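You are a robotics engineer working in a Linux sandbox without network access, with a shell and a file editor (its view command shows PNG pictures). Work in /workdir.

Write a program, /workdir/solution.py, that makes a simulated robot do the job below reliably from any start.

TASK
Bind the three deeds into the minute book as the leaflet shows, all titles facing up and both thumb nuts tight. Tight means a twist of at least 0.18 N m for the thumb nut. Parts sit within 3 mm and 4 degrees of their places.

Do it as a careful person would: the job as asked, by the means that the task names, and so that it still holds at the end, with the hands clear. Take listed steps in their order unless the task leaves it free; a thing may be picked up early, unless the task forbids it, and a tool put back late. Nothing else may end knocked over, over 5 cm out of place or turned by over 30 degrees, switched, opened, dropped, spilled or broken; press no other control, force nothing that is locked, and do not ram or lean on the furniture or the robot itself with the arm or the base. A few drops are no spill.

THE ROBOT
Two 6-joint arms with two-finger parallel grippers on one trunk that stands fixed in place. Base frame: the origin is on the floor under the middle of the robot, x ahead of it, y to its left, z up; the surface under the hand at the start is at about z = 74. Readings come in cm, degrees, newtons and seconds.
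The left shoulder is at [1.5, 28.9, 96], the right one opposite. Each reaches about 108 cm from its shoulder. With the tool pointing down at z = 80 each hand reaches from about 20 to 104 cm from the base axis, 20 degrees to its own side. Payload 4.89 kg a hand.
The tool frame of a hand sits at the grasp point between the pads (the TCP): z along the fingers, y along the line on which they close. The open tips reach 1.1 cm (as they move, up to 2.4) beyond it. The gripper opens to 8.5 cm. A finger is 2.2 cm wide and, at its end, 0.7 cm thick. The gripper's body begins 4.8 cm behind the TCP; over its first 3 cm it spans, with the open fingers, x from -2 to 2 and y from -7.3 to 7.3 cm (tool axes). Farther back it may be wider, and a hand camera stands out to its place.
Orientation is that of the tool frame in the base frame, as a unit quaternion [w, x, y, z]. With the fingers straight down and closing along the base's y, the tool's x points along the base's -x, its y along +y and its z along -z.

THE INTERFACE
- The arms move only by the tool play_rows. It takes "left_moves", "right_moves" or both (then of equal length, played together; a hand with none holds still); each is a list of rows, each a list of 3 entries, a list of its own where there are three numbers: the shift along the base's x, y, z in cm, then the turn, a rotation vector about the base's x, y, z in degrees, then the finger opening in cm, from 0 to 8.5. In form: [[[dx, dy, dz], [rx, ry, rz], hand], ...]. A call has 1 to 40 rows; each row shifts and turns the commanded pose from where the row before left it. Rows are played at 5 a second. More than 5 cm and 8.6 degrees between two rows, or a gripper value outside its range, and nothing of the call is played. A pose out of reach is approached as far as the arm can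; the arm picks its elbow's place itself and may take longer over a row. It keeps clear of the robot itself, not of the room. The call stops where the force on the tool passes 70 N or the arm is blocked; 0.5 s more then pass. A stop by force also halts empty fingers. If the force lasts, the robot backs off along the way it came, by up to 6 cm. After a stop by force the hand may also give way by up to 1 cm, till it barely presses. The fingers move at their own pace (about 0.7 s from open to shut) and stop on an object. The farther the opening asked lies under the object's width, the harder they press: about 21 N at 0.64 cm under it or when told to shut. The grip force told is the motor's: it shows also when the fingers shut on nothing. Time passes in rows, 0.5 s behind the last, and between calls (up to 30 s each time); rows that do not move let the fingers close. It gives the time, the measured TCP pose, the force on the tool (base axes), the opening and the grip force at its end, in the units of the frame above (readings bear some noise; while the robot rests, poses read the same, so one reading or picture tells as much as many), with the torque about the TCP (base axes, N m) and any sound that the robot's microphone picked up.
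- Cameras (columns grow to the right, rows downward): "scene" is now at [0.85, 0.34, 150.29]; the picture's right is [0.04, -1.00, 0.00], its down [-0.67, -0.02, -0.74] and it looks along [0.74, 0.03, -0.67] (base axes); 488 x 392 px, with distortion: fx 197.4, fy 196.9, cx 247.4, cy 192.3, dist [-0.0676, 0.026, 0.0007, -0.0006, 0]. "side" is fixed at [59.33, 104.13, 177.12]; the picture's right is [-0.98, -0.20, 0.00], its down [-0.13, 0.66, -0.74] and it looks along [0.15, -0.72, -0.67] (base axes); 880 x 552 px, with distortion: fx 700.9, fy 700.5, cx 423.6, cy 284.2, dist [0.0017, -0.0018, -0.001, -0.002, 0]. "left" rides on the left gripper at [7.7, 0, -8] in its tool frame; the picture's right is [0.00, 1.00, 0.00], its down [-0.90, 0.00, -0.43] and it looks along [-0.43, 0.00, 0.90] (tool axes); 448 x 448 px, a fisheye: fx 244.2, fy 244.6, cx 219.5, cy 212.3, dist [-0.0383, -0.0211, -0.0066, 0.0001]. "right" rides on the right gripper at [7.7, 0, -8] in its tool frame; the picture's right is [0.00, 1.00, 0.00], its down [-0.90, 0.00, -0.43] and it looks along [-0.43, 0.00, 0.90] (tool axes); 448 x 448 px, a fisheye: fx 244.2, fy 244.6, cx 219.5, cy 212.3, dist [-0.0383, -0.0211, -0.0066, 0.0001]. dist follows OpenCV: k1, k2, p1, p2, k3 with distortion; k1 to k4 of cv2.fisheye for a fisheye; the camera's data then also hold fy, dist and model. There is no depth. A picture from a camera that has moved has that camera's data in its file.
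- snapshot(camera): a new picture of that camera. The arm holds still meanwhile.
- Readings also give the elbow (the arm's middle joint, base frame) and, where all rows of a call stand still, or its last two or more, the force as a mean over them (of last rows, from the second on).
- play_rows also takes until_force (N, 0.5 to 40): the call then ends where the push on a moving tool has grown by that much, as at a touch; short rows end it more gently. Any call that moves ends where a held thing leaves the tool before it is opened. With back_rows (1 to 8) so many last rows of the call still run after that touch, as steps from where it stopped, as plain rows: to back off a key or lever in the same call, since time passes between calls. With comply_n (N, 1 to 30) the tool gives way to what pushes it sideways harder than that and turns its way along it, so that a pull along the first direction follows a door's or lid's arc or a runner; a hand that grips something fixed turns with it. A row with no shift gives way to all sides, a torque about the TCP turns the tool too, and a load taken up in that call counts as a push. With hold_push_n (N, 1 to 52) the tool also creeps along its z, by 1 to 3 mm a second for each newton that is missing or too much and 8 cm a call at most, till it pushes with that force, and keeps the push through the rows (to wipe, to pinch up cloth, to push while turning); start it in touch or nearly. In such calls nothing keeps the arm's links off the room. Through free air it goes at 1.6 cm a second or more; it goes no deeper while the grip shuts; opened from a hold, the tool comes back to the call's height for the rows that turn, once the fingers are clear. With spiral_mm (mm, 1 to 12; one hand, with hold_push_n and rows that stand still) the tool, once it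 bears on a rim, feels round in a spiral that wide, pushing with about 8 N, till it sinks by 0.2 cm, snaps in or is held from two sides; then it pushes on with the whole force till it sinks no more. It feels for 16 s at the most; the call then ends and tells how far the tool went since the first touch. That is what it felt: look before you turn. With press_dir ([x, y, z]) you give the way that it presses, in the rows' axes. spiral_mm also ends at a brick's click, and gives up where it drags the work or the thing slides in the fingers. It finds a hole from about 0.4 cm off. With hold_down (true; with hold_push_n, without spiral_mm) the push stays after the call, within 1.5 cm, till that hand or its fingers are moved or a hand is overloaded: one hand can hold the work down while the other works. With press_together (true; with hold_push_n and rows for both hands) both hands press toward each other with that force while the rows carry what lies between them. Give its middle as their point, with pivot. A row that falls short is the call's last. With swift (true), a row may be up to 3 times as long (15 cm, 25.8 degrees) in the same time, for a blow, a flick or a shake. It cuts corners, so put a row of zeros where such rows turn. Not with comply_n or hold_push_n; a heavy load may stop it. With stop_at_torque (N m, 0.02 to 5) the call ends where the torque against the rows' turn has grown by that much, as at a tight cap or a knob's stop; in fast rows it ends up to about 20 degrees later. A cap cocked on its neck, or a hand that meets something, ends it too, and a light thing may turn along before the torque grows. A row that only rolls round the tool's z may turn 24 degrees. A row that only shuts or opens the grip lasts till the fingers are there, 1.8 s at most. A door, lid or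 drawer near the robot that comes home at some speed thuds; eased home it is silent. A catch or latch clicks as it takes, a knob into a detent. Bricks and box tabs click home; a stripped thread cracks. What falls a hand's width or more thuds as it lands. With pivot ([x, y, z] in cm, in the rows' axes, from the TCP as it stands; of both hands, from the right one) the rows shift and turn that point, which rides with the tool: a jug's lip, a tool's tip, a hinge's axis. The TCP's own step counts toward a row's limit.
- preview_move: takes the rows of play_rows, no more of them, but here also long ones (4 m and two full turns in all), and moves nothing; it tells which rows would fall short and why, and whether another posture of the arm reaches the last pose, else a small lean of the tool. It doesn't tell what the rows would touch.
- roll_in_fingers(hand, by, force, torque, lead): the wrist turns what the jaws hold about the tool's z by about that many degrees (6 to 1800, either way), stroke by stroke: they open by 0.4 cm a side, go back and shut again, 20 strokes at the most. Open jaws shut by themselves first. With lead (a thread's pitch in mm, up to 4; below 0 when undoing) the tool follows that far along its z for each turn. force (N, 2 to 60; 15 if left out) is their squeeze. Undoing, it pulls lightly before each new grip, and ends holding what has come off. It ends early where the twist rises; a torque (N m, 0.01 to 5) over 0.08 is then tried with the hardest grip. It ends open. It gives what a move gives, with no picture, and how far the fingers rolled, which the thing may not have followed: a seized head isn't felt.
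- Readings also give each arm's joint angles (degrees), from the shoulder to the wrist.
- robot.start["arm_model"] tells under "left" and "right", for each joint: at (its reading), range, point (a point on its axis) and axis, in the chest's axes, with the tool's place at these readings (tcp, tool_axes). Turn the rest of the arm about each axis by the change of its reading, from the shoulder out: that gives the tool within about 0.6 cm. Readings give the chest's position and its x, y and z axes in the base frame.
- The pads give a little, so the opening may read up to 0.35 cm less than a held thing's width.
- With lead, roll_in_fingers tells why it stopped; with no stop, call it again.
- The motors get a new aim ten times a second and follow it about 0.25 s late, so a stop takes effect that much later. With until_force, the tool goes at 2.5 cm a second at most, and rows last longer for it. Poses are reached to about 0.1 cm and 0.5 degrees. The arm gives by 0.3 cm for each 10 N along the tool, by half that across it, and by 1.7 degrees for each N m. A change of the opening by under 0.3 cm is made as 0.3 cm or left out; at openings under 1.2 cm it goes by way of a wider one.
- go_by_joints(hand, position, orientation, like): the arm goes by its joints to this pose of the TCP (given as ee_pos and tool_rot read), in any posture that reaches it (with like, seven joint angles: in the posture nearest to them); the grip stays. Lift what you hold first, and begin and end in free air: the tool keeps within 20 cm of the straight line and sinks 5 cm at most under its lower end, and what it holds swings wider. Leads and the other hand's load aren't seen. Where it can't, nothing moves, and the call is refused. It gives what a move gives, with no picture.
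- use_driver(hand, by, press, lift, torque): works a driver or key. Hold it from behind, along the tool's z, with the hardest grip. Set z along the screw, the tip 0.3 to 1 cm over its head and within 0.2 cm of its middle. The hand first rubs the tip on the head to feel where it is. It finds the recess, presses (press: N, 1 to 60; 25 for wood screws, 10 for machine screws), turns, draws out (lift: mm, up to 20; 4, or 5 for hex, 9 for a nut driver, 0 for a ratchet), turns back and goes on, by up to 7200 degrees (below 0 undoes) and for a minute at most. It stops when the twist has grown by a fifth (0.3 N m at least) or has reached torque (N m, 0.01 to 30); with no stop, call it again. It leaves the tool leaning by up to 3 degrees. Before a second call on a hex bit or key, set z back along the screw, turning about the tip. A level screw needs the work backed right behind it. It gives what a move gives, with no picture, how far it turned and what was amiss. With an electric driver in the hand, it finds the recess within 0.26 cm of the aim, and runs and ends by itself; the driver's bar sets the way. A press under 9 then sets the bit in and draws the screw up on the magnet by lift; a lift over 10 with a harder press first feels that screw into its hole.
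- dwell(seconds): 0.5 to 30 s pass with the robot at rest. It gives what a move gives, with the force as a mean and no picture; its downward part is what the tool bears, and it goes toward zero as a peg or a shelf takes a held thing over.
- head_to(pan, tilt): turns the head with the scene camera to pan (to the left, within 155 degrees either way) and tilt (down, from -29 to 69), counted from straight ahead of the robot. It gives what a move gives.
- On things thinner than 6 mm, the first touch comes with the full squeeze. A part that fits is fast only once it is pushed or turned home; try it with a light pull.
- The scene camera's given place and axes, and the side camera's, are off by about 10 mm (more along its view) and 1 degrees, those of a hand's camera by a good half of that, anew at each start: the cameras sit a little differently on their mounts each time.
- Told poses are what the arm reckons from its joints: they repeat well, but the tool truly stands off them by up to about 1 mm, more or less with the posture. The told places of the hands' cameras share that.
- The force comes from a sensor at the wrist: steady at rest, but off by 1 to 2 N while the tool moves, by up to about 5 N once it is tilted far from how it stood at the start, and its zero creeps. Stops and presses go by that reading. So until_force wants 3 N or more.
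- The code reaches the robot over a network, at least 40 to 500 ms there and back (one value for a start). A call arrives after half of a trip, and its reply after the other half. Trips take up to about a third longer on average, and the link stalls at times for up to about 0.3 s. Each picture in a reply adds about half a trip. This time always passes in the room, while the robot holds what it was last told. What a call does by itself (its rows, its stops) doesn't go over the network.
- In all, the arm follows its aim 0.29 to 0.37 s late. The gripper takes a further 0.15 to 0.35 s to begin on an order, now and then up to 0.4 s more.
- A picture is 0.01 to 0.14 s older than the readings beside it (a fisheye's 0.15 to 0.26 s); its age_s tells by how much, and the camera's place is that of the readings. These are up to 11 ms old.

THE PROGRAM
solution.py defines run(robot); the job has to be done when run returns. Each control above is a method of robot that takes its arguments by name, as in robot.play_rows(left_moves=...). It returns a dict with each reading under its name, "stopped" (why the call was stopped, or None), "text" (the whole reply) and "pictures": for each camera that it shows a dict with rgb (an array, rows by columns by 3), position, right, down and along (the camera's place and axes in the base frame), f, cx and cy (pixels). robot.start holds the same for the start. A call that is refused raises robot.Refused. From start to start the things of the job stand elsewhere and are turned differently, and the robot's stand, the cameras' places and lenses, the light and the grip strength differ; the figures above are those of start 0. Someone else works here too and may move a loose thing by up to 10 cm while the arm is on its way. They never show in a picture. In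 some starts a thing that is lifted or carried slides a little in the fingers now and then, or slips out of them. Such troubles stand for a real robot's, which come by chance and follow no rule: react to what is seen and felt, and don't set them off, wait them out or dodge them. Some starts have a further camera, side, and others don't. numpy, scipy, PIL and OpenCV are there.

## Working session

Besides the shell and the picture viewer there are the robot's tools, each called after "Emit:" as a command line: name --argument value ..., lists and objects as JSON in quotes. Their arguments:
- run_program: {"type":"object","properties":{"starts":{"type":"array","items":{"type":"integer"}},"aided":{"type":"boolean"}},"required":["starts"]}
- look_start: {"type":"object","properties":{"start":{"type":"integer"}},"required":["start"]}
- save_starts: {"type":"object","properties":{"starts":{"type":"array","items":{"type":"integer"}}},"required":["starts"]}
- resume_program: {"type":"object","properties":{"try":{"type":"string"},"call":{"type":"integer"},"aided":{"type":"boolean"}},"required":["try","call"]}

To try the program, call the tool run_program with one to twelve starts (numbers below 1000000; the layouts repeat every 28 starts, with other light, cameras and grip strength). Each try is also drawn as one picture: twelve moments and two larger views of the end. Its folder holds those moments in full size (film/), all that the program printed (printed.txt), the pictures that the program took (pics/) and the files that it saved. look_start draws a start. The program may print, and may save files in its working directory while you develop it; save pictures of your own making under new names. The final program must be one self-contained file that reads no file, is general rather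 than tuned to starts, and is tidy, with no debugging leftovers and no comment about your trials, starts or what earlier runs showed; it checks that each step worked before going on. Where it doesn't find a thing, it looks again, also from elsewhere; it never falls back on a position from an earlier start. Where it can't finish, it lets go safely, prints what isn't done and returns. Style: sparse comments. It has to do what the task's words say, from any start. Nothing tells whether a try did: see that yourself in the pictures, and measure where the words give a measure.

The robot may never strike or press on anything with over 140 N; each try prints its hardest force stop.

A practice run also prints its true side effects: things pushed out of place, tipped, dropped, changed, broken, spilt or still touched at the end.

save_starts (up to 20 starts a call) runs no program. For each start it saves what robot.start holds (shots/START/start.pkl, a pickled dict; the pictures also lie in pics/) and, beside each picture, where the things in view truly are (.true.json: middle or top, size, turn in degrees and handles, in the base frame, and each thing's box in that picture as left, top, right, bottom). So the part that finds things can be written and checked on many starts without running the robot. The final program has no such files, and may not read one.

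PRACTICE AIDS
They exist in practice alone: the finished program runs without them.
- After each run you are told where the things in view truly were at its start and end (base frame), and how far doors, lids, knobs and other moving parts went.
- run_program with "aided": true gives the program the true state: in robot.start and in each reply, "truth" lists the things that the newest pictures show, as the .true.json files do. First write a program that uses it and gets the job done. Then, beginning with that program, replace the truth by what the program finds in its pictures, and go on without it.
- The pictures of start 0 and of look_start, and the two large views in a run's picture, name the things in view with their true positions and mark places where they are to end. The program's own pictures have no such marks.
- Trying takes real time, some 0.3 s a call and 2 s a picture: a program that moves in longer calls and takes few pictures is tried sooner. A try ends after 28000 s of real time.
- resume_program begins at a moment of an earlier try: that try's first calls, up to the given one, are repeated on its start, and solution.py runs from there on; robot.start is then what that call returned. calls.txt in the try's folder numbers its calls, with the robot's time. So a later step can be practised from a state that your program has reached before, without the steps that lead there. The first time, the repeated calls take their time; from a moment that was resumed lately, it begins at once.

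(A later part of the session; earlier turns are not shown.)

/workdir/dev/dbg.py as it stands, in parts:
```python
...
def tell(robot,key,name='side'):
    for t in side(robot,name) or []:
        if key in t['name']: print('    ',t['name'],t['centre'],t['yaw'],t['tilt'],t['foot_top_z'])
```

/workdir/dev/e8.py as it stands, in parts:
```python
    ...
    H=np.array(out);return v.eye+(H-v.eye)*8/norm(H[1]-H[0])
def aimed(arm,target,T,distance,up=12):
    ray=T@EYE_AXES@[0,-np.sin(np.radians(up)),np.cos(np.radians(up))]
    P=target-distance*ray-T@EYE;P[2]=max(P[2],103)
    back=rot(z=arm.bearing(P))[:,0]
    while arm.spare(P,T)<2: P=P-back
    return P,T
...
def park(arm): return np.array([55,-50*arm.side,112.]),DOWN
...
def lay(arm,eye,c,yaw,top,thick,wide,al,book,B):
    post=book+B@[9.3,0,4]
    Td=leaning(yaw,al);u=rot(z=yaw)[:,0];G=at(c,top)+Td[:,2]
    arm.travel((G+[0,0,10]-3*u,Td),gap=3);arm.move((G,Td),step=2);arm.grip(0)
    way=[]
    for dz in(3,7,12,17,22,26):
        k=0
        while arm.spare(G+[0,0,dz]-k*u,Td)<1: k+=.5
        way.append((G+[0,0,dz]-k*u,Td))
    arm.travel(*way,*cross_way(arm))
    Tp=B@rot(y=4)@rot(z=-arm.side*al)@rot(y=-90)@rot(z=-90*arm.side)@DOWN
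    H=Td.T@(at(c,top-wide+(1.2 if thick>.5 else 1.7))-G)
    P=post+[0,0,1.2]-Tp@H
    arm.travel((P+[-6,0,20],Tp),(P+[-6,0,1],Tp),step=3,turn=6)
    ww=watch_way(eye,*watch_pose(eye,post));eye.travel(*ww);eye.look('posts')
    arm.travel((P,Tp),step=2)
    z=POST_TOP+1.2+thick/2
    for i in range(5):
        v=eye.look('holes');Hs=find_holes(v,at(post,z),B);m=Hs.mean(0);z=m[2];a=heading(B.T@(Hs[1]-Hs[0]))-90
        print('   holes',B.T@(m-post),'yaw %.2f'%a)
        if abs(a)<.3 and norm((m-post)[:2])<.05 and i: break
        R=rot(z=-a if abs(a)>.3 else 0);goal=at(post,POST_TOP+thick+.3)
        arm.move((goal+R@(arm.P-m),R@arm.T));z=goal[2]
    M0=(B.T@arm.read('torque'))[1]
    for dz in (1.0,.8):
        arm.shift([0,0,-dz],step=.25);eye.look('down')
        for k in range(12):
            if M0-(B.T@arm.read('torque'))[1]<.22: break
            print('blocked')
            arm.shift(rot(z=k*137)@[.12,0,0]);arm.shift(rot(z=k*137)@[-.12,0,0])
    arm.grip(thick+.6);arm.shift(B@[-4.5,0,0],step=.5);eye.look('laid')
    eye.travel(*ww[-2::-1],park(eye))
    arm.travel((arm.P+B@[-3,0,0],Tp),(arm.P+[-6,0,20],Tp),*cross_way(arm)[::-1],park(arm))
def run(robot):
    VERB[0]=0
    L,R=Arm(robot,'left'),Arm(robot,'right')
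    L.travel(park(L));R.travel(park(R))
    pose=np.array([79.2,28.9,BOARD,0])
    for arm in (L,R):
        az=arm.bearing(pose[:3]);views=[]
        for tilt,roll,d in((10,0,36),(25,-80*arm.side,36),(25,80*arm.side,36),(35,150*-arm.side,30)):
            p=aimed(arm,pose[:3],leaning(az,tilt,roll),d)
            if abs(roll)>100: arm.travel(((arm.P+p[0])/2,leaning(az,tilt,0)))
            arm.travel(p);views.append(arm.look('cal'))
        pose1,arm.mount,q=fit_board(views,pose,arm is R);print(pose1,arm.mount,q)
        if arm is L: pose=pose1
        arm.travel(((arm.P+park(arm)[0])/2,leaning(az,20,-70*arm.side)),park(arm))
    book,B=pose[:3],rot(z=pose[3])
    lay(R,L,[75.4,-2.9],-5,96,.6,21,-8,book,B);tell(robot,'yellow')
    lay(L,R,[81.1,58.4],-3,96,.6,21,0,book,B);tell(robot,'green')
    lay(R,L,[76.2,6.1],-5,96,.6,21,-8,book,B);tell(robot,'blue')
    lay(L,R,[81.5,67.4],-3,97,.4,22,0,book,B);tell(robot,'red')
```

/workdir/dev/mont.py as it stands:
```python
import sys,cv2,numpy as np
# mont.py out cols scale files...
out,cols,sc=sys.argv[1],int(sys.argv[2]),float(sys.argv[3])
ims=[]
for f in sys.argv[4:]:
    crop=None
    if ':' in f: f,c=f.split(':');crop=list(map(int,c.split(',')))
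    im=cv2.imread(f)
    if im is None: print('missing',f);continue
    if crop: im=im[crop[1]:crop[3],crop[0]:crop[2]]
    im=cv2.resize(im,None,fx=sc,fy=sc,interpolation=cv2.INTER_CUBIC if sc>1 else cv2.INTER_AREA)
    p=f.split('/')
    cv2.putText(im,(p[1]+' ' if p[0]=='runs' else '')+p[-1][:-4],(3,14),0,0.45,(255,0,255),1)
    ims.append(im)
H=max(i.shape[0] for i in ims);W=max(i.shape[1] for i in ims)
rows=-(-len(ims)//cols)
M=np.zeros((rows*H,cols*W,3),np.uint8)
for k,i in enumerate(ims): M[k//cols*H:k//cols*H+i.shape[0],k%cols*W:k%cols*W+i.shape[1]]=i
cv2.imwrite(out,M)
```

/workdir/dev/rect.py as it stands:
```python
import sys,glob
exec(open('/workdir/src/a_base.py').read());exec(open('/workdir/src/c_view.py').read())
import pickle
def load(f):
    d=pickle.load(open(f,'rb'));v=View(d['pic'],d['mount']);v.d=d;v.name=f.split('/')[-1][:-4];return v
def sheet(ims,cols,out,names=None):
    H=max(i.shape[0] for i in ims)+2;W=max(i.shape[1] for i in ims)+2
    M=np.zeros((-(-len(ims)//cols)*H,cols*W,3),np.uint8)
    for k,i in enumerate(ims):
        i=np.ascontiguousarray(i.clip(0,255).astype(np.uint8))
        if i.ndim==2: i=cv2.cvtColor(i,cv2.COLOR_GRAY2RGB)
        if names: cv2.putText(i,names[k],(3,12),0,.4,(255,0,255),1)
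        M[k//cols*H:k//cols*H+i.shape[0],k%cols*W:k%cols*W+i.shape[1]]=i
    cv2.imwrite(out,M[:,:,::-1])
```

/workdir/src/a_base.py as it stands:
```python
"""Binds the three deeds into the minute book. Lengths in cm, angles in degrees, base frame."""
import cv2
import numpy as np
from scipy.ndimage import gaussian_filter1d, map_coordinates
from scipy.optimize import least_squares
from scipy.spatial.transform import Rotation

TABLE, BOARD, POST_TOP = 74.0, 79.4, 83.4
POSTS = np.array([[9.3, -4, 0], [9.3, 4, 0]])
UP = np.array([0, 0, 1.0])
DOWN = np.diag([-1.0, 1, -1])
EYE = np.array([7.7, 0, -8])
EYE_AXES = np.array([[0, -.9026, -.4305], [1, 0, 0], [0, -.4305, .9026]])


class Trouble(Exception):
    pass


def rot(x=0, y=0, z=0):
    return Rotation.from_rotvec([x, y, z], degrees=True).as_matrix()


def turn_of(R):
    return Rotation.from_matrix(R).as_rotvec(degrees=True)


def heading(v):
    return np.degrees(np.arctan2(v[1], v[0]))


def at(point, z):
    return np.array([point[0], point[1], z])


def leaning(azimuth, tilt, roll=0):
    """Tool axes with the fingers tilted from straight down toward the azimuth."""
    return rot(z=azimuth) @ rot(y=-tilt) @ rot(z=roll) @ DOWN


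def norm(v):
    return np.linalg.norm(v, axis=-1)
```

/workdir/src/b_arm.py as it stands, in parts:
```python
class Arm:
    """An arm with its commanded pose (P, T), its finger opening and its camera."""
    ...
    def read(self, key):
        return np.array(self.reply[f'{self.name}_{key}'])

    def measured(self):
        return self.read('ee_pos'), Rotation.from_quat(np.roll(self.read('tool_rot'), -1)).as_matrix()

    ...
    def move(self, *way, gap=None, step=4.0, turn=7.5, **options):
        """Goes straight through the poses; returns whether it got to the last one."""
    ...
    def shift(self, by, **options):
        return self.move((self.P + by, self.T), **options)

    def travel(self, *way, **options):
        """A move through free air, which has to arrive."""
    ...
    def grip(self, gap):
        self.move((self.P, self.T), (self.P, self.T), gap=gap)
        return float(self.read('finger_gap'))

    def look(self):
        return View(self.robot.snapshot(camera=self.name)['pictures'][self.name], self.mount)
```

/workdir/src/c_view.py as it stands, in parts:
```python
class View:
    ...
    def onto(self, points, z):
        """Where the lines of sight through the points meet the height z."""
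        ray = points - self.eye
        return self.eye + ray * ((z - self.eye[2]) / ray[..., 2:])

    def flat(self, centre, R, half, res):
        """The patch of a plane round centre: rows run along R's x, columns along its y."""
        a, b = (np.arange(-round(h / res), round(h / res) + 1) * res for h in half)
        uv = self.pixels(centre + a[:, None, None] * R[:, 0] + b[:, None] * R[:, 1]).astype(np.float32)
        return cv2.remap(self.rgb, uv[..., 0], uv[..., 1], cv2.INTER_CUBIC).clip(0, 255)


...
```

View /workdir/w/a.png

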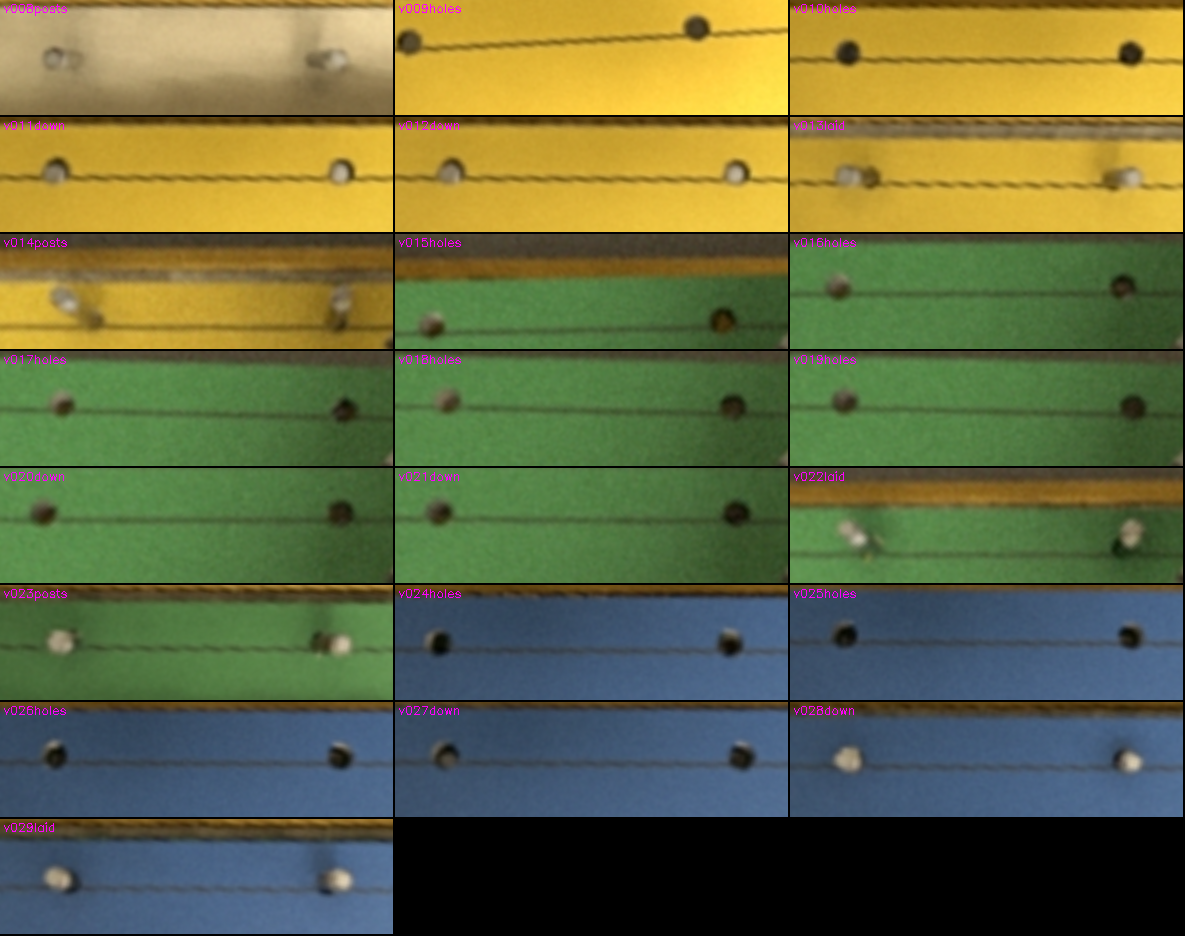

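View /workdir/runs/013_start2/film.png

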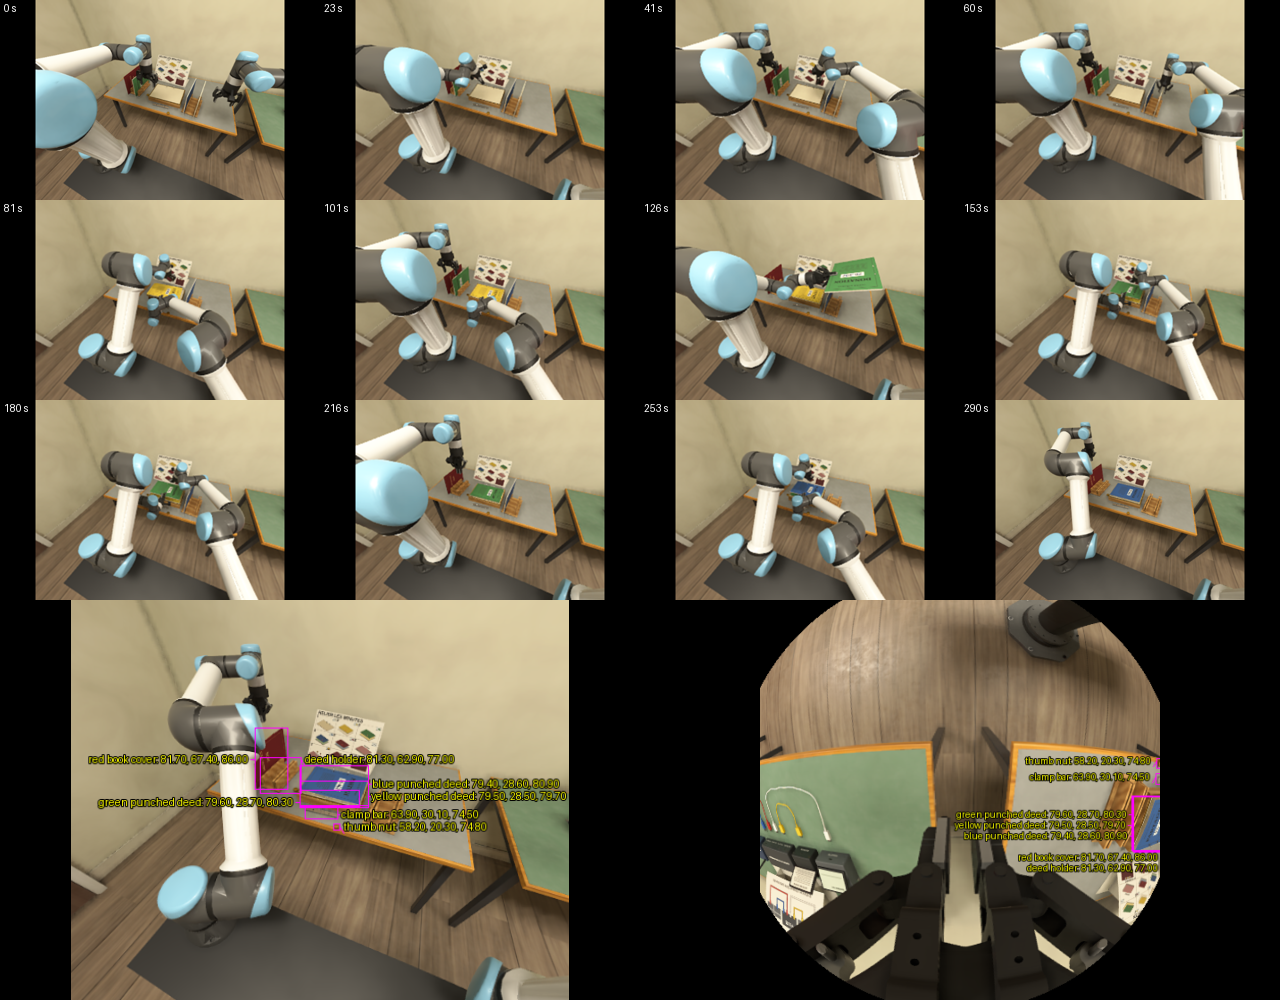

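```bash
cd /workdir && cat > src/d_marks.py <<'EOF'
FINE = .02
RADIUS = np.hypot(*np.mgrid[-35:36, -35:36]) * FINE


def mean_over(image, mask):
    return cv2.filter2D(image, -1, mask.astype(np.float32) / mask.sum())


def best_pair(scores, centre, R, swing):
    """The two points 8 cm apart, within swing of R's y, that score best together, and the lower score."""
    rows, cols = scores[0].shape
    best = (-np.inf,)
    for across in range(-round(swing / FINE), round(swing / FINE) + 1, 4):
        apart = round(np.sqrt((8 / FINE) ** 2 - across ** 2))
        a, b = max(0, -across), rows - max(0, across)
        both = np.minimum(scores[0][a:b, :-apart], scores[1][a + across:b + across, apart:])
        i, j = np.unravel_index(both.argmax(), both.shape)
        if both[i, j] > best[0]:
            best = both[i, j], (i + a, j), (i + a + across, j + apart)
    points = []
    for score, (i, j) in zip(scores, best[1:]):
        i, j = max(i - 7, 0), max(j - 7, 0)
        near = score[i:i + 15, j:j + 15]
        di, dj = np.unravel_index(near.argmax(), near.shape)
        points.append(centre + R @ [i + di - rows // 2, j + dj - cols // 2, 0] * FINE)
    return np.array(points), best[0]


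def find_holes(view, centre, R, reach):
    """A part's two holes in the plane through centre, or None."""
    patch = cv2.GaussianBlur(view.flat(centre, R, (reach + .7, reach + 4.7), FINE), (0, 0), 1.5)
    ground = cv2.medianBlur(patch.astype(np.uint8), 75).astype(np.float32)
    odd = np.minimum(norm(np.log((patch + 10) / (ground + 10))) / .5, 1)
    score = mean_over(odd, RADIUS < .35) - mean_over(odd, (RADIUS > .38) & (RADIUS < .6))
    score = score[30:-30, 30:-30]
    points, quality = best_pair([score, score], centre, R, min(reach, 2))
    return points if quality > .25 and abs(norm(points[1] - points[0]) - 8) < .25 else None


def find_tips(view, centre, R, reach=.6):
    """The posts' grey tips over a coloured plate, or None. Only the side away from the shaft is a clean edge."""
    patch = cv2.GaussianBlur(view.flat(centre, R, (reach + .7, reach + 4.7), FINE), (0, 0), 1.5)
    ground = cv2.medianBlur(patch.astype(np.uint8), 75).astype(np.float32)
    grey = np.clip(np.log((patch + 10) / (ground + 10)).max(2) / .45, 0, 1)
    scores = []
    for post in centre + (POSTS - POSTS.mean(0)) @ R.T:
        away = (post - view.onto(post - 2 * UP, post[2])) @ R
        outer = np.tensordot(away[:2] / (norm(away) + 1e-6), np.mgrid[-35:36, -35:36], 1) * FINE > -.1
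        scores.append((mean_over(grey, RADIUS < .25) - mean_over(grey, (RADIUS > .27) & (RADIUS < .5) & outer))[30:-30, 30:-30])
    points, quality = best_pair(scores, centre, R, .3)
    return points if quality > .2 and abs(norm(points[1] - points[0]) - 8) < .25 else None


EOF
cat > dev/t7.py <<'EOF'
exec(open('/workdir/dev/rect.py').read());exec(open('/workdir/src/d_marks.py').read())
import time
B=rot(z=.8);post=np.array([79.5,28.6,79.4])+B@[9.3,0,4]
ims=[];N=[]
for f in sorted(glob.glob('/workdir/runs/013_start2/v*.pkl')):
    if 'cal' in f or 'down' in f or 'v008' in f: continue
    v=load(f);z=84.4 if 'holes' in f else 83.4;C=at(post,z);t=time.time()
    p=find_holes(v,C,B,2) if 'holes' in f else find_tips(v,C,B)
    im=np.ascontiguousarray(v.flat(C,B,(1.4,5.5),.02))
    if p is not None:
        q=(p-C)@B;print(v.name,q[:,:2].round(2).tolist(),norm(p[1]-p[0]).round(2),round(time.time()-t,2))
        for x in q: cv2.circle(im,(int(round(275+x[1]/.02)),int(round(70+x[0]/.02))),18 if 'holes' in f else 13,(255,0,0),1)
    ims.append(im[::-1,::-1]);N.append(v.name)
sheet(ims,2,'/workdir/w/a.png',N)
EOF
python3 dev/t7.py; tail -8 runs/013_start2/calls.txt
```

```text
v009holes [[0.82, -2.96], [0.42, 5.12]] 8.09 0.06
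v010holes [[0.08, -4.04], [0.12, 3.86]] 7.9 0.05
v013laid [[-0.12, -4.16], [-0.06, 3.96]] 8.12 0.03
v015holes [[-0.8, -3.68], [-1.0, 4.44]] 8.12 0.05
v016holes [[0.14, -3.82], [0.08, 4.12]] 7.94 0.05
v017holes [[-0.08, -4.18], [0.1, 3.74]] 7.92 0.05
v018holes [[0.06, -3.96], [0.18, 4.0]] 7.96 0.05
v019holes [[0.02, -4.12], [0.16, 3.96]] 8.08 0.05
v022laid [[-0.06, -4.1], [-0.14, 3.88]] 7.98 0.03
v023posts [[-0.08, -4.12], [0.02, 3.96]] 8.08 0.03
v024holes [[-0.06, -3.88], [-0.04, 4.26]] 8.14 0.05
v025holes [[0.14, -4.04], [0.18, 3.96]] 8.0 0.05
v026holes [[0.04, -4.04], [0.12, 3.96]] 8.0 0.05
v029laid [[-0.12, -4.16], [-0.02, 4.06]] 8.22 0.03
150 271.9 s play_rows
151 280.7 s play_rows
152 281.9 s play_rows
153 282.0 s snapshot
154 284.4 s play_rows
155 286.4 s play_rows
156 288.2 s play_rows
157 289.8 s play_rows
```

View /workdir/w/a.png

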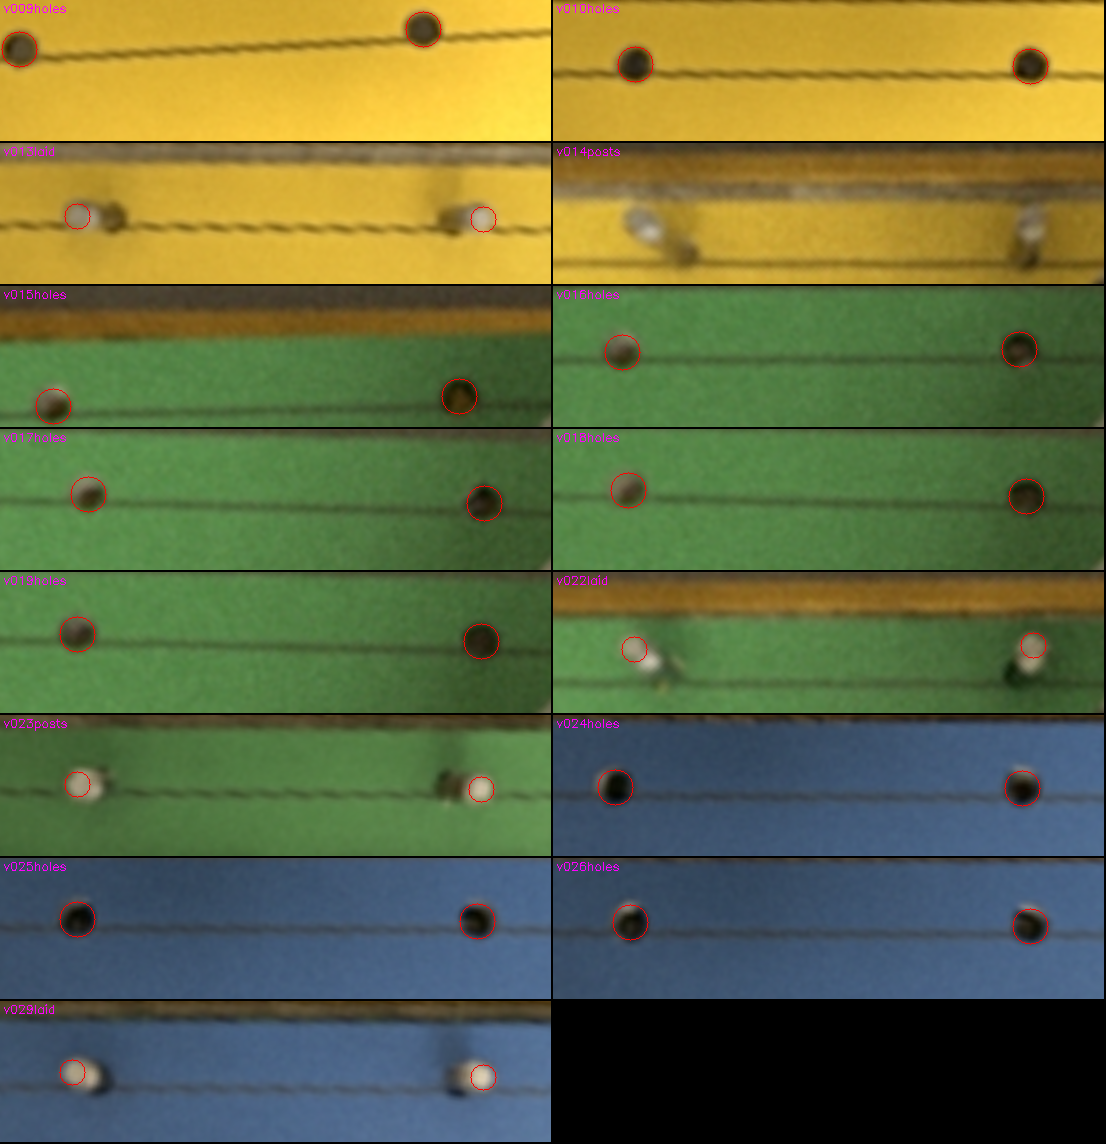

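```bash
cd /workdir && python3 - <<'EOF'
s=open('dev/e8.py').read()
a=s.index('def aimed');b=s.index('def run(')
s=s[a:b]
i=s.index("    z=POST_TOP+1.2+thick/2");j=s.index("    arm.grip(thick+.6)")
s=s[:i]+'''    for i in range(5):
        v=eye.look('holes');Pm,Tm=arm.measured();z=(Pm+Tm@H)[2]+thick/2
        Hs=find_holes(v,at(post,z),B,2.2);m=Hs.mean(0);a=heading(B.T@(Hs[1]-Hs[0]))-90
        print('   holes',B.T@(m-post),'yaw %.2f'%a,norm(Hs[1]-Hs[0]))
        if abs(a)<.4 and norm((m-post)[:2])<.08 and i: break
        R=rot(z=-a if abs(a)>.4 else 0);goal=at(post,POST_TOP+thick+.3)
        arm.move((goal+R@(arm.P-m),R@arm.T))
    M0=(B.T@arm.read('torque'))[1]
    for dz in (.65,.4,.4,.4):
        arm.shift([0,0,-dz],step=.25);P0=arm.P
        for k in range(1,35):
            dM=M0-(B.T@arm.read('torque'))[1];print('%.2f'%dM,end=' ')
            if dM<.25: break
            r=.076*k**.5;arm.move((P0+rot(z=360*r/.15)@[r,0,0],arm.T))
        print();eye.look('down')
'''+s[j:]
s=s.replace("    arm.grip(0)\n","XX")
open('dev/lib3.py','w').write(s)
EOF
cat > dev/e9.py <<'EOF'
def run(robot):
    VERB[0]=1
    L,R=Arm(robot,'left'),Arm(robot,'right')
    L.mount=np.array([-0.11,-0.05,0.94,-0.31,0.18,-0.21]);R.mount=np.array([-0.3,0.21,0.25,-0.04,0.14,-0.6])
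    book,B=np.array([79.45,28.6,BOARD]),rot(z=.8)
    for k in range(3):
        try:
            lay(L,R,[81.5,67.4],-3,97,.4,22,0,book,B);break
        except Trouble as e: print(e);L.look('slip');tell(robot,'red')
    tell(robot,'red')
    VERB[0]=0
    L.travel((np.array([55,20,112.]),DOWN))
    T=rot(y=-90)@DOWN
    T=np.c_[[0,0,0],[0,0,0],[0,0,0]]
    R.travel((np.array([58,-12,112.]),leaning(90,50,0)))
    L.travel((np.array([58,18,110.]),leaning(90,0,0)))
    for g in (8.5,4,3,2,.5):
        L.grip(g);R.look('g%d'%(g*10))
    L.travel((L.P,DOWN));R.look('gside');print(L.measured())
    R.travel(park(R));L.travel(park(L))
EOF
cat src/a_base.py src/b_arm.py src/c_view.py src/d_marks.py dev/dbg.py dev/lib3.py dev/e9.py > solution.py
```

```text
(no output)
```

Emit:
resume_program --try "013_start2" --call 152 --aided true

```text
start 2: the program ran to its end; ended at 374 s after 51 calls; force stops 0; side effects: none; picture: runs/014_start2/film.png
truly, at the start (base frame, cm): yellow punched deed middle [75.4, -2.9, 85.5], turned -5.0 degrees; green punched deed middle [81.1, 58.4, 85.5], turned 177.0 degrees; blue punched deed middle [76.2, 6.1, 85.5], turned -5.0 degrees; red book cover middle [81.5, 67.4, 86.0], turned 177.0 degrees; clamp bar middle [63.9, 30.1, 74.5], turned -86.0 degrees; thumb nut middle [73.7, 48.6, 74.8], turned -57.0 degrees; thumb nut middle [58.2, 20.3, 74.8], turned -66.0 degrees; deed holder middle [75.8, 1.6, 77.0], turned -95.0 degrees; back board middle [79.5, 28.6, 81.2], turned -89.0 degrees
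truly, at the end (base frame, cm): yellow punched deed middle [79.5, 28.5, 79.7], turned -89.0 degrees; green punched deed middle [79.6, 28.7, 80.3], turned -89.0 degrees; blue punched deed middle [79.4, 28.6, 80.9], turned -89.0 degrees; red book cover middle [79.6, 28.6, 81.4], turned -89.0 degrees; clamp bar middle [63.9, 30.1, 74.5], turned -86.0 degrees; thumb nut middle [73.7, 48.6, 74.8], turned -57.0 degrees; thumb nut middle [58.2, 20.3, 74.8], turned -66.0 degrees
[-0.04 -0.01 -0.06] dR [0.  0.1 0. ] F [0.5, 0.3, 0.2] M [-0.01, 0.09, 0.03] g 3.0 0.1 
t=293 l [81.48 67.34 95.99] dP [-0.02 -0.06 -0.01] dR [ 0.   0.2 -0.1] F [-0.1, 0.0, 0.8] M [0.01, -0.01, 0.04] g 3.0 0.2 
t=295 l [81.48 67.34 95.98] dP [-0.02 -0.06 -0.02] dR [0.  0.1 0.1] F [-0.2, 0.0, 1.0] M [0.02, -0.02, 0.11] g 0.4 36.6 
t=303 l [ 49.94   6.12 121.98] dP [-0.06 -0.04 -0.09] dR [ 0.6 -0.1  0.1] F [-1.6, -1.7, -3.0] M [0.01, 0.15, 0.17] g 0.4 36.4 
t=309 l [63.38 28.36 86.84] dP [-0.12 -0.1  -0.11] dR [-0.1  0.3  0.1] F [-0.8, -2.0, -1.2] M [-0.01, 0.57, 0.29] g 0.4 36.6 
watch (6.6, array([84.11, 23.75, 92.58]), 30, 35, -165)
t=315 r [84.18 23.79 92.57] dP [ 0.07  0.04 -0.01] dR [-0.2  0.3 -0. ] F [0.2, 0.7, 1.6] M [-0.15, 0.17, -0.01] g 8.53 0.0 
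t=317 l [69.45 28.39 85.83] dP [-0.05 -0.07 -0.12] dR [ 0.2 -0.2  0.2] F [-0.9, -2.3, -1.5] M [-0.02, 0.51, 0.35] g 0.4 36.6 
   holes [ 0.48 -0.02  1.34] yaw -0.00 8.039999999999996
t=318 l [68.9  28.38 85.25] dP [-0.12 -0.09 -0.06] dR [ 0.2 -0.2  0.2] F [-1.0, -2.1, -1.0] M [0.0, 0.59, 0.32] g 0.4 36.6 
   holes [-0.04  0.02  0.76] yaw 0.57 8.000399990000496
t=319 l [68.95 28.52 85.17] dP [-0.11 -0.13 -0.08] dR [0.  0.1 0.1] F [-1.0, -2.8, -1.1] M [0.01, 0.54, 0.43] g 0.4 36.1 
   holes [-0.02 -0.05  0.58] yaw 0.00 7.979999999999998
t=321 l [68.94 28.49 84.52] dP [-0.12 -0.16 -0.08] dR [-0.2  0.1  0.2] F [-1.1, -2.0, -1.1] M [0.01, 0.57, 0.3] g 0.4 36.9 
-0.03 
t=322 l [68.93 28.52 84.13] dP [-0.13 -0.13 -0.07] dR [-0.1  0.   0.1] F [-1.0, -2.4, -1.1] M [-0.02, 0.57, 0.37] g 0.4 36.9 
-0.03 
t=324 l [68.94 28.51 83.69] dP [-0.12 -0.14 -0.11] dR [-0.1  0.   0.1] F [-0.8, -2.1, -1.2] M [-0.01, 0.54, 0.32] g 0.4 36.8 
-0.00 
t=325 l [68.94 28.51 83.27] dP [-0.12 -0.14 -0.13] dR [-0.2  0.1  0.2] F [-1.1, -2.4, -0.8] M [0.01, 0.59, 0.37] g 0.4 36.8 
-0.05 
t=326 l [68.94 28.51 83.24] dP [-0.12 -0.14 -0.16] dR [-0.2  0.1  0.2] F [-0.6, -2.5, 0.0] M [0.04, 0.35, 0.39] g 1.0 0.1 
t=329 l [64.46 28.46 83.32] dP [-0.1  -0.13 -0.08] dR [-0.2  0.1  0.2] F [-0.8, -2.1, 1.0] M [0.0, 0.3, 0.31] g 1.0 0.0 
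t=335 r [ 54.96 -49.97 111.95] dP [-0.04  0.03 -0.05] dR [ 0.1  0.  -0.1] F [0.4, 0.7, -0.1] M [-0.11, 0.08, 0.02] g 8.53 0.1 
t=346 l [ 54.87  49.89 111.94] dP [-0.13 -0.11 -0.06] dR [-0.1 -0.3  0. ] F [0.1, -0.2, 0.0] M [0.05, -0.02, 0.0] g 1.0 0.0 
     red book cover [79.6, 28.6, 81.4] -89.0 0 [81.2, 81.6]
(array([ 57.86,  17.84, 109.92]), array([[-1., -0.,  0.],
       [-0.,  1.,  0.],
       [-0., -0., -1.]]))
```

```bash
cd /workdir && cat > dev/t8.py <<'EOF'
exec(open('/workdir/dev/rect.py').read())
ims=[];N=[]
for f in sorted(glob.glob('/workdir/runs/014_start2/v*g*.pkl')):
    v=load(f);R=np.c_[[0,0,-1],[1,0,0]]
    im=np.ascontiguousarray(v.flat(np.array([57.86,17.84,115.9]),R,(10,12),.06))
    im=255*(im/255)**.6
    for x in range(-12,13,2): cv2.line(im,(int(200+x/.06),0),(int(200+x/.06),400),(255,0,0) if x==0 else (0,160,255),1) if x%4==0 else None
    for z in range(-2,17,2): cv2.line(im,(0,int(167+(6-z)/.06)),(400,int(167+(6-z)/.06)),(255,0,0) if z==0 else (0,160,255),1)
    ims.append(im);N.append(v.name)
sheet(ims,3,'/workdir/w/a.png',N)
EOF
python3 dev/t8.py; tail -3 runs/014_start2/calls.txt
```

```text
201 367.7 s snapshot
202 371.4 s play_rows
203 373.9 s play_rows
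```

View /workdir/w/a.png

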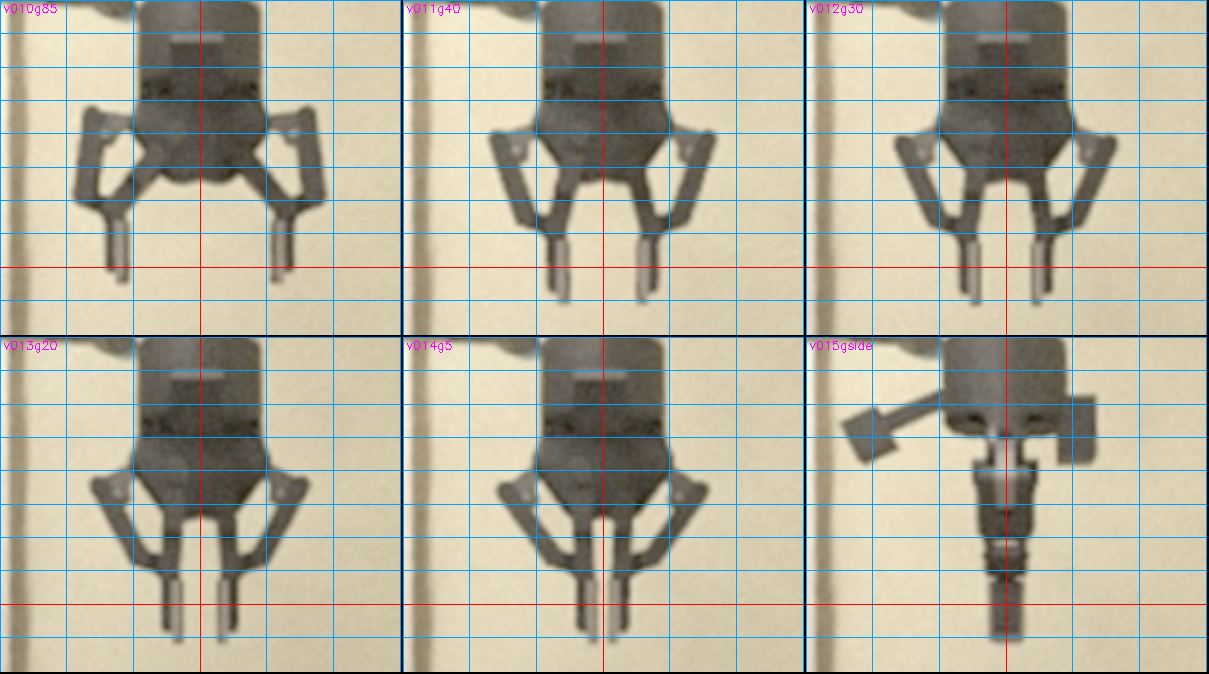

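```bash
cd /workdir && cat > dev/e10.py <<'EOF'
def tip(gap): return np.interp(gap,[0,2,3,4,6,8.5],[2.4,2.33,2.27,2.17,1.85,1.1])
def pinch(spot,T,gap):
    c=np.array([[x,y,tip(gap)] for x in(-1.1,1.1) for y in(-gap/2,gap/2)])@T.T
    low=c[np.argsort(c[:,2])]
    w=np.exp(-(c[:,2]-low[0,2])/.35);P=spot-(c*w[:,None]).sum(0)/w.sum()
    y=T[:,1];P=P-y*((P-spot)@y)
    return P+[0,0,spot[2]-(P[2]+low[0,2])]
def run(robot):
    VERB[0]=1
    L,R=Arm(robot,'left'),Arm(robot,'right')
    L.mount=np.array([-0.11,-0.05,0.94,-0.31,0.18,-0.21]);R.mount=np.array([-0.3,0.21,0.25,-0.04,0.14,-0.6])
    book,B=np.array([79.5,28.6,BOARD]),rot(z=.8);top=81.6
    for n,c,az,spot in ((0,[73.7,48.6],0,[2,8,0]),(1,[58.2,20.3],0,[2,-8,0])):
        T=leaning(az,0);P=pinch(at(c,74.6),T,2.5)
        L.travel((at(P,95),T),gap=4);L.look('nut');L.travel((P+[0,0,8],T));L.look('nut');L.move((P,T),step=2);L.grip(0)
        Q=pinch(at(book+B@spot,top+.65),T,2.5)
        L.travel((at(P,92),T),(at(Q,92),T),(Q+[0,0,1],T));L.move((Q,T),step=.5);L.grip(4);L.travel((at(Q,95),T))
    T=rot(z=4)@rot(y=-7)@rot(z=90)@DOWN;P=pinch(np.array([63.9,30.1,74.2]),T,2)
    L.travel((at(P,95),T),gap=2.9);L.look('bar');L.travel((P+[-1,0,10],T));L.look('bar');L.move((P,T),step=2,until_force=6);L.grip(0)
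    L.move((P+[-.6,0,3],T));L.grip(0);print(L.reply['left_mean force'])
    T=B@rot(z=90)@DOWN;Q=pinch(at(book+B@[-4,0,0],top+.5),T,2)
    L.travel((P+[-2,0,14],T),(at(Q,92),T),(Q+[0,0,1],T));L.look('held');L.move((Q-[0,0,.6],T),step=.25,until_force=4);L.grip(3.5);L.travel((at(Q,93),T));L.look('staged')
    tell(robot,'clamp')
    T=B@leaning(-90,45,180);t=TRUTH['clamp bar']['centre'];Q=pinch(at(t,top+.15),T,2)
    L.travel((Q+[0,0,7],T));L.look('lean');L.move((Q,T),step=1);L.look('lean');L.grip(0);L.look('lean')
    post=book+B@[9.3,0,0];Q2=pinch(at(post,POST_TOP+.55),T,2)
    L.travel((Q+[0,0,4],T),(Q2+[-2.5,0,1],T),(Q2+[-2.5,0,0],T));L.look('hover');L.travel((Q2,T));L.look('hover');tell(robot,'clamp')
EOF
cat src/a_base.py src/b_arm.py src/c_view.py src/d_marks.py dev/dbg.py dev/lib3.py dev/e10.py > solution.py
```

```text
(no output)
```

Emit:
resume_program --try "014_start2" --call 203 --aided true

```text
start 2: the program crashed; ended at 366 s after 1 calls; force stops 1, the hardest at 483 N; side effects: mb cover on the floor; pressed on the robot itself with the arm or base; picture: runs/015_start2/film.png
truly, at the start (base frame, cm): yellow punched deed middle [75.4, -2.9, 85.5], turned -5.0 degrees; green punched deed middle [81.1, 58.4, 85.5], turned 177.0 degrees; blue punched deed middle [76.2, 6.1, 85.5], turned -5.0 degrees; red book cover middle [81.5, 67.4, 86.0], turned 177.0 degrees; clamp bar middle [63.9, 30.1, 74.5], turned -86.0 degrees; thumb nut middle [73.7, 48.6, 74.8], turned -57.0 degrees; thumb nut middle [58.2, 20.3, 74.8], turned -66.0 degrees; deed holder middle [75.8, 1.6, 77.0], turned -95.0 degrees; back board middle [79.5, 28.6, 81.2], turned -89.0 degrees
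truly, at the end (base frame, cm): 
t=366 l [62.03 41.21 91.38] dP [0. 0. 0.] dR [0. 0. 0.] F [-0.8, -0.6, 0.5] M [0.03, 0.01, 0.07] g 4.0 0.1 q [ -20   21    0   98  -32  -74 -175] ['left hand out of reach, approached as far as the arm can: row 10 (row 10: joint 6 at its end (1 is at the shoulder); short by 1.0 cm and 3.0 degrees)', 'hardest press of base, trunk or arm so far: 250 N', 'stops so far: 1, the hardest at 483 N']
Traceback (most recent call last):
  File "solution.py", line 370, in run
    L.travel((at(P,95),T),gap=4);L.look('nut');L.travel((P+[0,0,8],T));L.look('nut');L.move((P,T),step=2);L.grip(0)
    ~~~~~~~~^^^^^^^^^^^^^^^^^^^^
  File "solution.py", line 114, in travel
    raise Trouble(f'the {self.name} arm did not get through')
<run_path>.Trouble: the left arm did not get through
```

```bash
cd /workdir && sed -n 150,204p runs/015_start2/calls.txt | tr '\n' ';'; echo; sed -n 150,204p runs/014_start2/calls.txt | tr '\n' ';'; ls runs/015_start2/film; head -c 1500 runs/015_start2/printed.txt
```

```text
150 271.9 s play_rows;151 280.7 s play_rows;152 281.9 s play_rows;153 284.3 s play_rows;154 286.3 s play_rows;155 288.1 s play_rows;156 296.7 s play_rows;157 296.8 s snapshot;158 296.9 s snapshot;159 298.9 s play_rows;160 300.9 s play_rows;161 302.4 s play_rows;162 307.4 s play_rows;163 312.8 s play_rows;164 318.4 s play_rows;165 318.5 s snapshot;166 319.5 s play_rows;167 319.6 s snapshot;168 320.7 s play_rows;169 320.8 s snapshot;170 321.9 s play_rows;171 322.0 s snapshot;172 323.5 s play_rows;173 323.6 s snapshot;174 324.9 s play_rows;175 325.0 s snapshot;176 326.2 s play_rows;177 326.3 s snapshot;178 327.6 s play_rows;179 327.6 s snapshot;180 329.3 s play_rows;181 330.9 s play_rows;182 331.0 s snapshot;183 337.0 s play_rows;184 338.0 s play_rows;185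 339.4 s play_rows;186 339.5 s snapshot;187 341.2 s play_rows;188 344.8 s play_rows;189 345.7 s play_rows;190 348.0 s play_rows;191 348.1 s snapshot;192 349.9 s play_rows;193 349.9 s snapshot;194 351.9 s play_rows;195 352.0 s snapshot;196 353.4 s play_rows;197 353.6 s snapshot;198 355.2 s play_rows;199 355.3 s snapshot;200 356.5 s play_rows;201 356.6 s snapshot;202 360.3 s play_rows;203 362.9 s play_rows;204 365.6 s play_rows;
150 271.9 s play_rows;151 280.7 s play_rows;152 281.9 s play_rows;153 284.3 s play_rows;154 286.3 s play_rows;155 288.1 s play_rows;156 289.7 s play_rows;157 289.8 s snapshot;158 290.0 s snapshot;159 291.2 s play_rows;160 293.2 s play_rows;161 295.0 s play_rows;162 303.4 s play_rows;163 308.8 s play_rows;164 315.1 s play_rows;165 315.2 s snapshot;166 316.9 s play_rows;167 317.0 s snapshot;168 318.1 s play_rows;169 318.2 s snapshot;170 319.3 s play_rows;171 319.4 s snapshot;172 320.9 s play_rows;173 321.0 s snapshot;174 322.2 s play_rows;175 322.3 s snapshot;176 323.6 s play_rows;177 323.7 s snapshot;178 324.9 s play_rows;179 325.0 s snapshot;180 326.4 s play_rows;181 329.0 s play_rows;182 329.1 s snapshot;183 335.2 s play_rows;184 344.3 s play_rows;185 345.7 s play_rows;186 345.8 s snapshot;187 348.3 s play_rows;188 351.9 s play_rows;189 355.1 s play_rows;190 357.3 s play_rows;191 357.4 s snapshot;192 359.2 s play_rows;193 359.3 s snapshot;194 360.8 s play_rows;195 360.9 s snapshot;196 362.5 s play_rows;197 362.6 s snapshot;198 364.3 s play_rows;199 364.4 s snapshot;200 367.6 s play_rows;201 367.7 s snapshot;202 371.4 s play_rows;203 373.9 s play_rows;00_281s.png
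01_281s.png
02_297s.png
03_297s.png
04_313s.png
05_313s.png
06_331s.png
07_331s.png
08_350s.png
09_350s.png
10_366s.png
11_366s.png
t=366 l [62.03 41.21 91.38] dP [0. 0. 0.] dR [0. 0. 0.] F [-0.8, -0.6, 0.5] M [0.03, 0.01, 0.07] g 4.0 0.1 q [ -20   21    0   98  -32  -74 -175] ['left hand out of reach, approached as far as the arm can: row 10 (row 10: joint 6 at its end (1 is at the shoulder); short by 1.0 cm and 3.0 degrees)', 'hardest press of base, trunk or arm so far: 250 N', 'stops so far: 1, the hardest at 483 N']
Traceback (most recent call last):
  File "solution.py", line 370, in run
    L.travel((at(P,95),T),gap=4);L.look('nut');L.travel((P+[0,0,8],T));L.look('nut');L.move((P,T),step=2);L.grip(0)
    ~~~~~~~~^^^^^^^^^^^^^^^^^^^^
  File "solution.py", line 114, in travel
    raise Trouble(f'the {self.name} arm did not get through')
<run_path>.Trouble: the left arm did not get through
```

View /workdir/runs/015_start2/film.png

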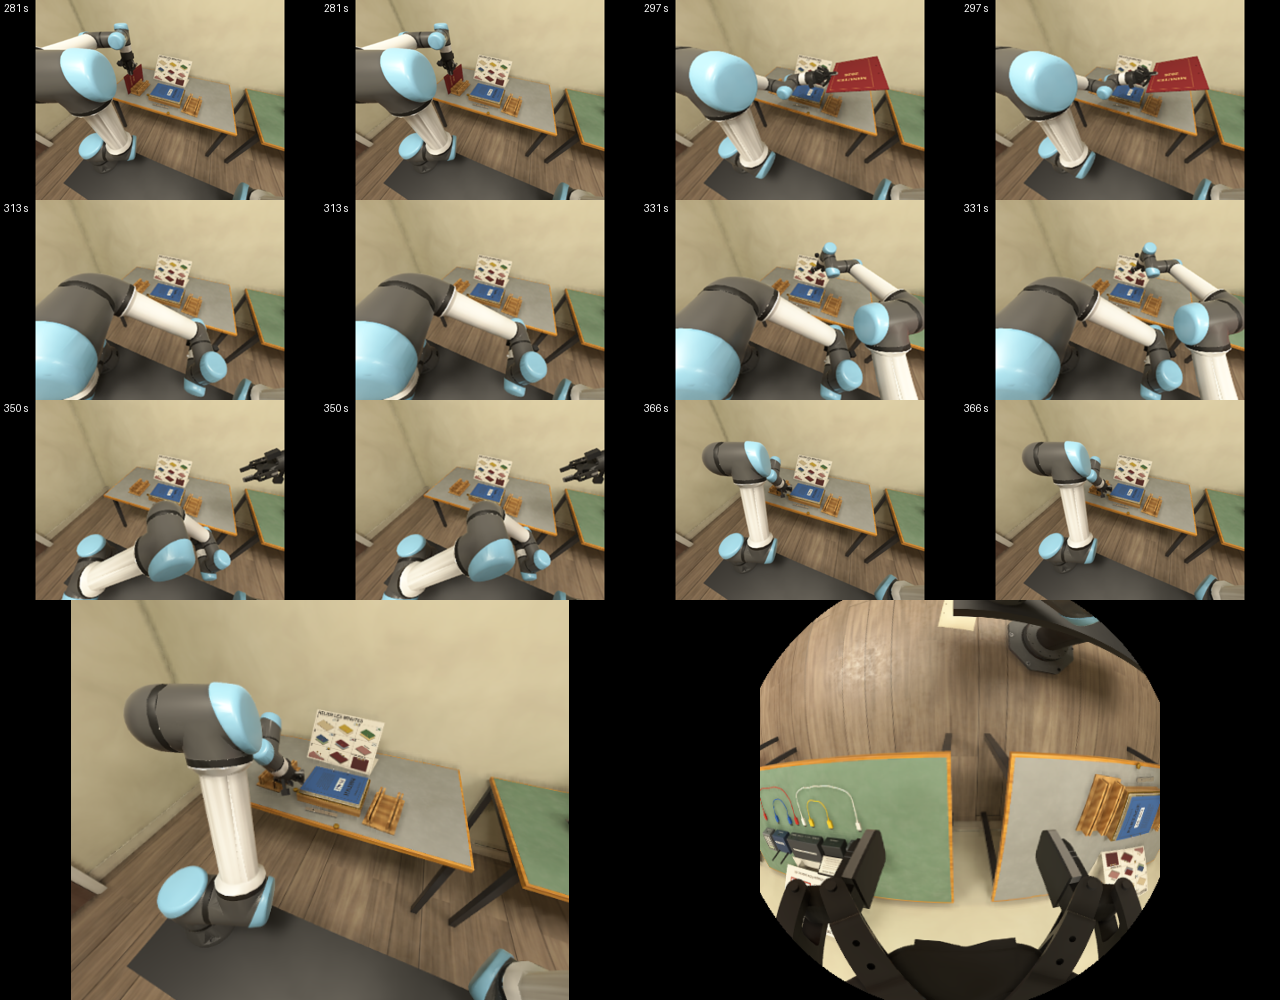

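```bash
cd /workdir && head -12 runs/014_start2/printed.txt; python3 dev/mont.py w/m.png 2 1 runs/014_start2/v000slip.png runs/014_start2/v002holes.png
```

```text
t=284 l [ 78.51  67.56 106.12] dP [0.01 0.   0.12] dR [0.  0.2 0. ] F [0.4, -0.1, 0.2] M [0.02, 0.04, 0.01] g 3.0 0.1 
t=286 l [81.5  67.3  96.07] dP [ 0.   -0.1   0.07] dR [0.  0.1 0. ] F [-0.2, 0.5, 0.3] M [-0.05, -0.05, 0.02] g 3.0 0.0 
t=288 l [81.5  67.3  96.04] dP [ 0.   -0.1   0.04] dR [0.1 0.1 0. ] F [0.0, 0.4, 0.2] M [-0.01, -0.28, 0.04] g 0.4 36.4 
t=290 l [ 81.53  67.3  109.32] dP [0. 0. 0.] dR [0. 0. 0.] F [-0.3, 0.0, -0.6] M [0.0, -0.05, 0.0] g 0.0 32.3 q [-28  45   0  34  79  90 -31] ['stopped in row 5 (left hand): the held thing left the tool; the commanded pose is now the measured one']
the left arm did not get through
     red book cover [81.6, 67.4, 86.0] 177.0 90 [75.0, 97.0]
t=291 l [ 78.46  67.55 105.94] dP [-0.04 -0.01 -0.06] dR [0.  0.1 0. ] F [0.5, 0.3, 0.2] M [-0.01, 0.09, 0.03] g 3.0 0.1 
t=293 l [81.48 67.34 95.99] dP [-0.02 -0.06 -0.01] dR [ 0.   0.2 -0.1] F [-0.1, 0.0, 0.8] M [0.01, -0.01, 0.04] g 3.0 0.2 
t=295 l [81.48 67.34 95.98] dP [-0.02 -0.06 -0.02] dR [0.  0.1 0.1] F [-0.2, 0.0, 1.0] M [0.02, -0.02, 0.11] g 0.4 36.6 
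t=303 l [ 49.94   6.12 121.98] dP [-0.06 -0.04 -0.09] dR [ 0.6 -0.1  0.1] F [-1.6, -1.7, -3.0] M [0.01, 0.15, 0.17] g 0.4 36.4 
t=309 l [63.38 28.36 86.84] dP [-0.12 -0.1  -0.11] dR [-0.1  0.3  0.1] F [-0.8, -2.0, -1.2] M [-0.01, 0.57, 0.29] g 0.4 36.6 
watch (6.6, array([84.11, 23.75, 92.58]), 30, 35, -165)
```

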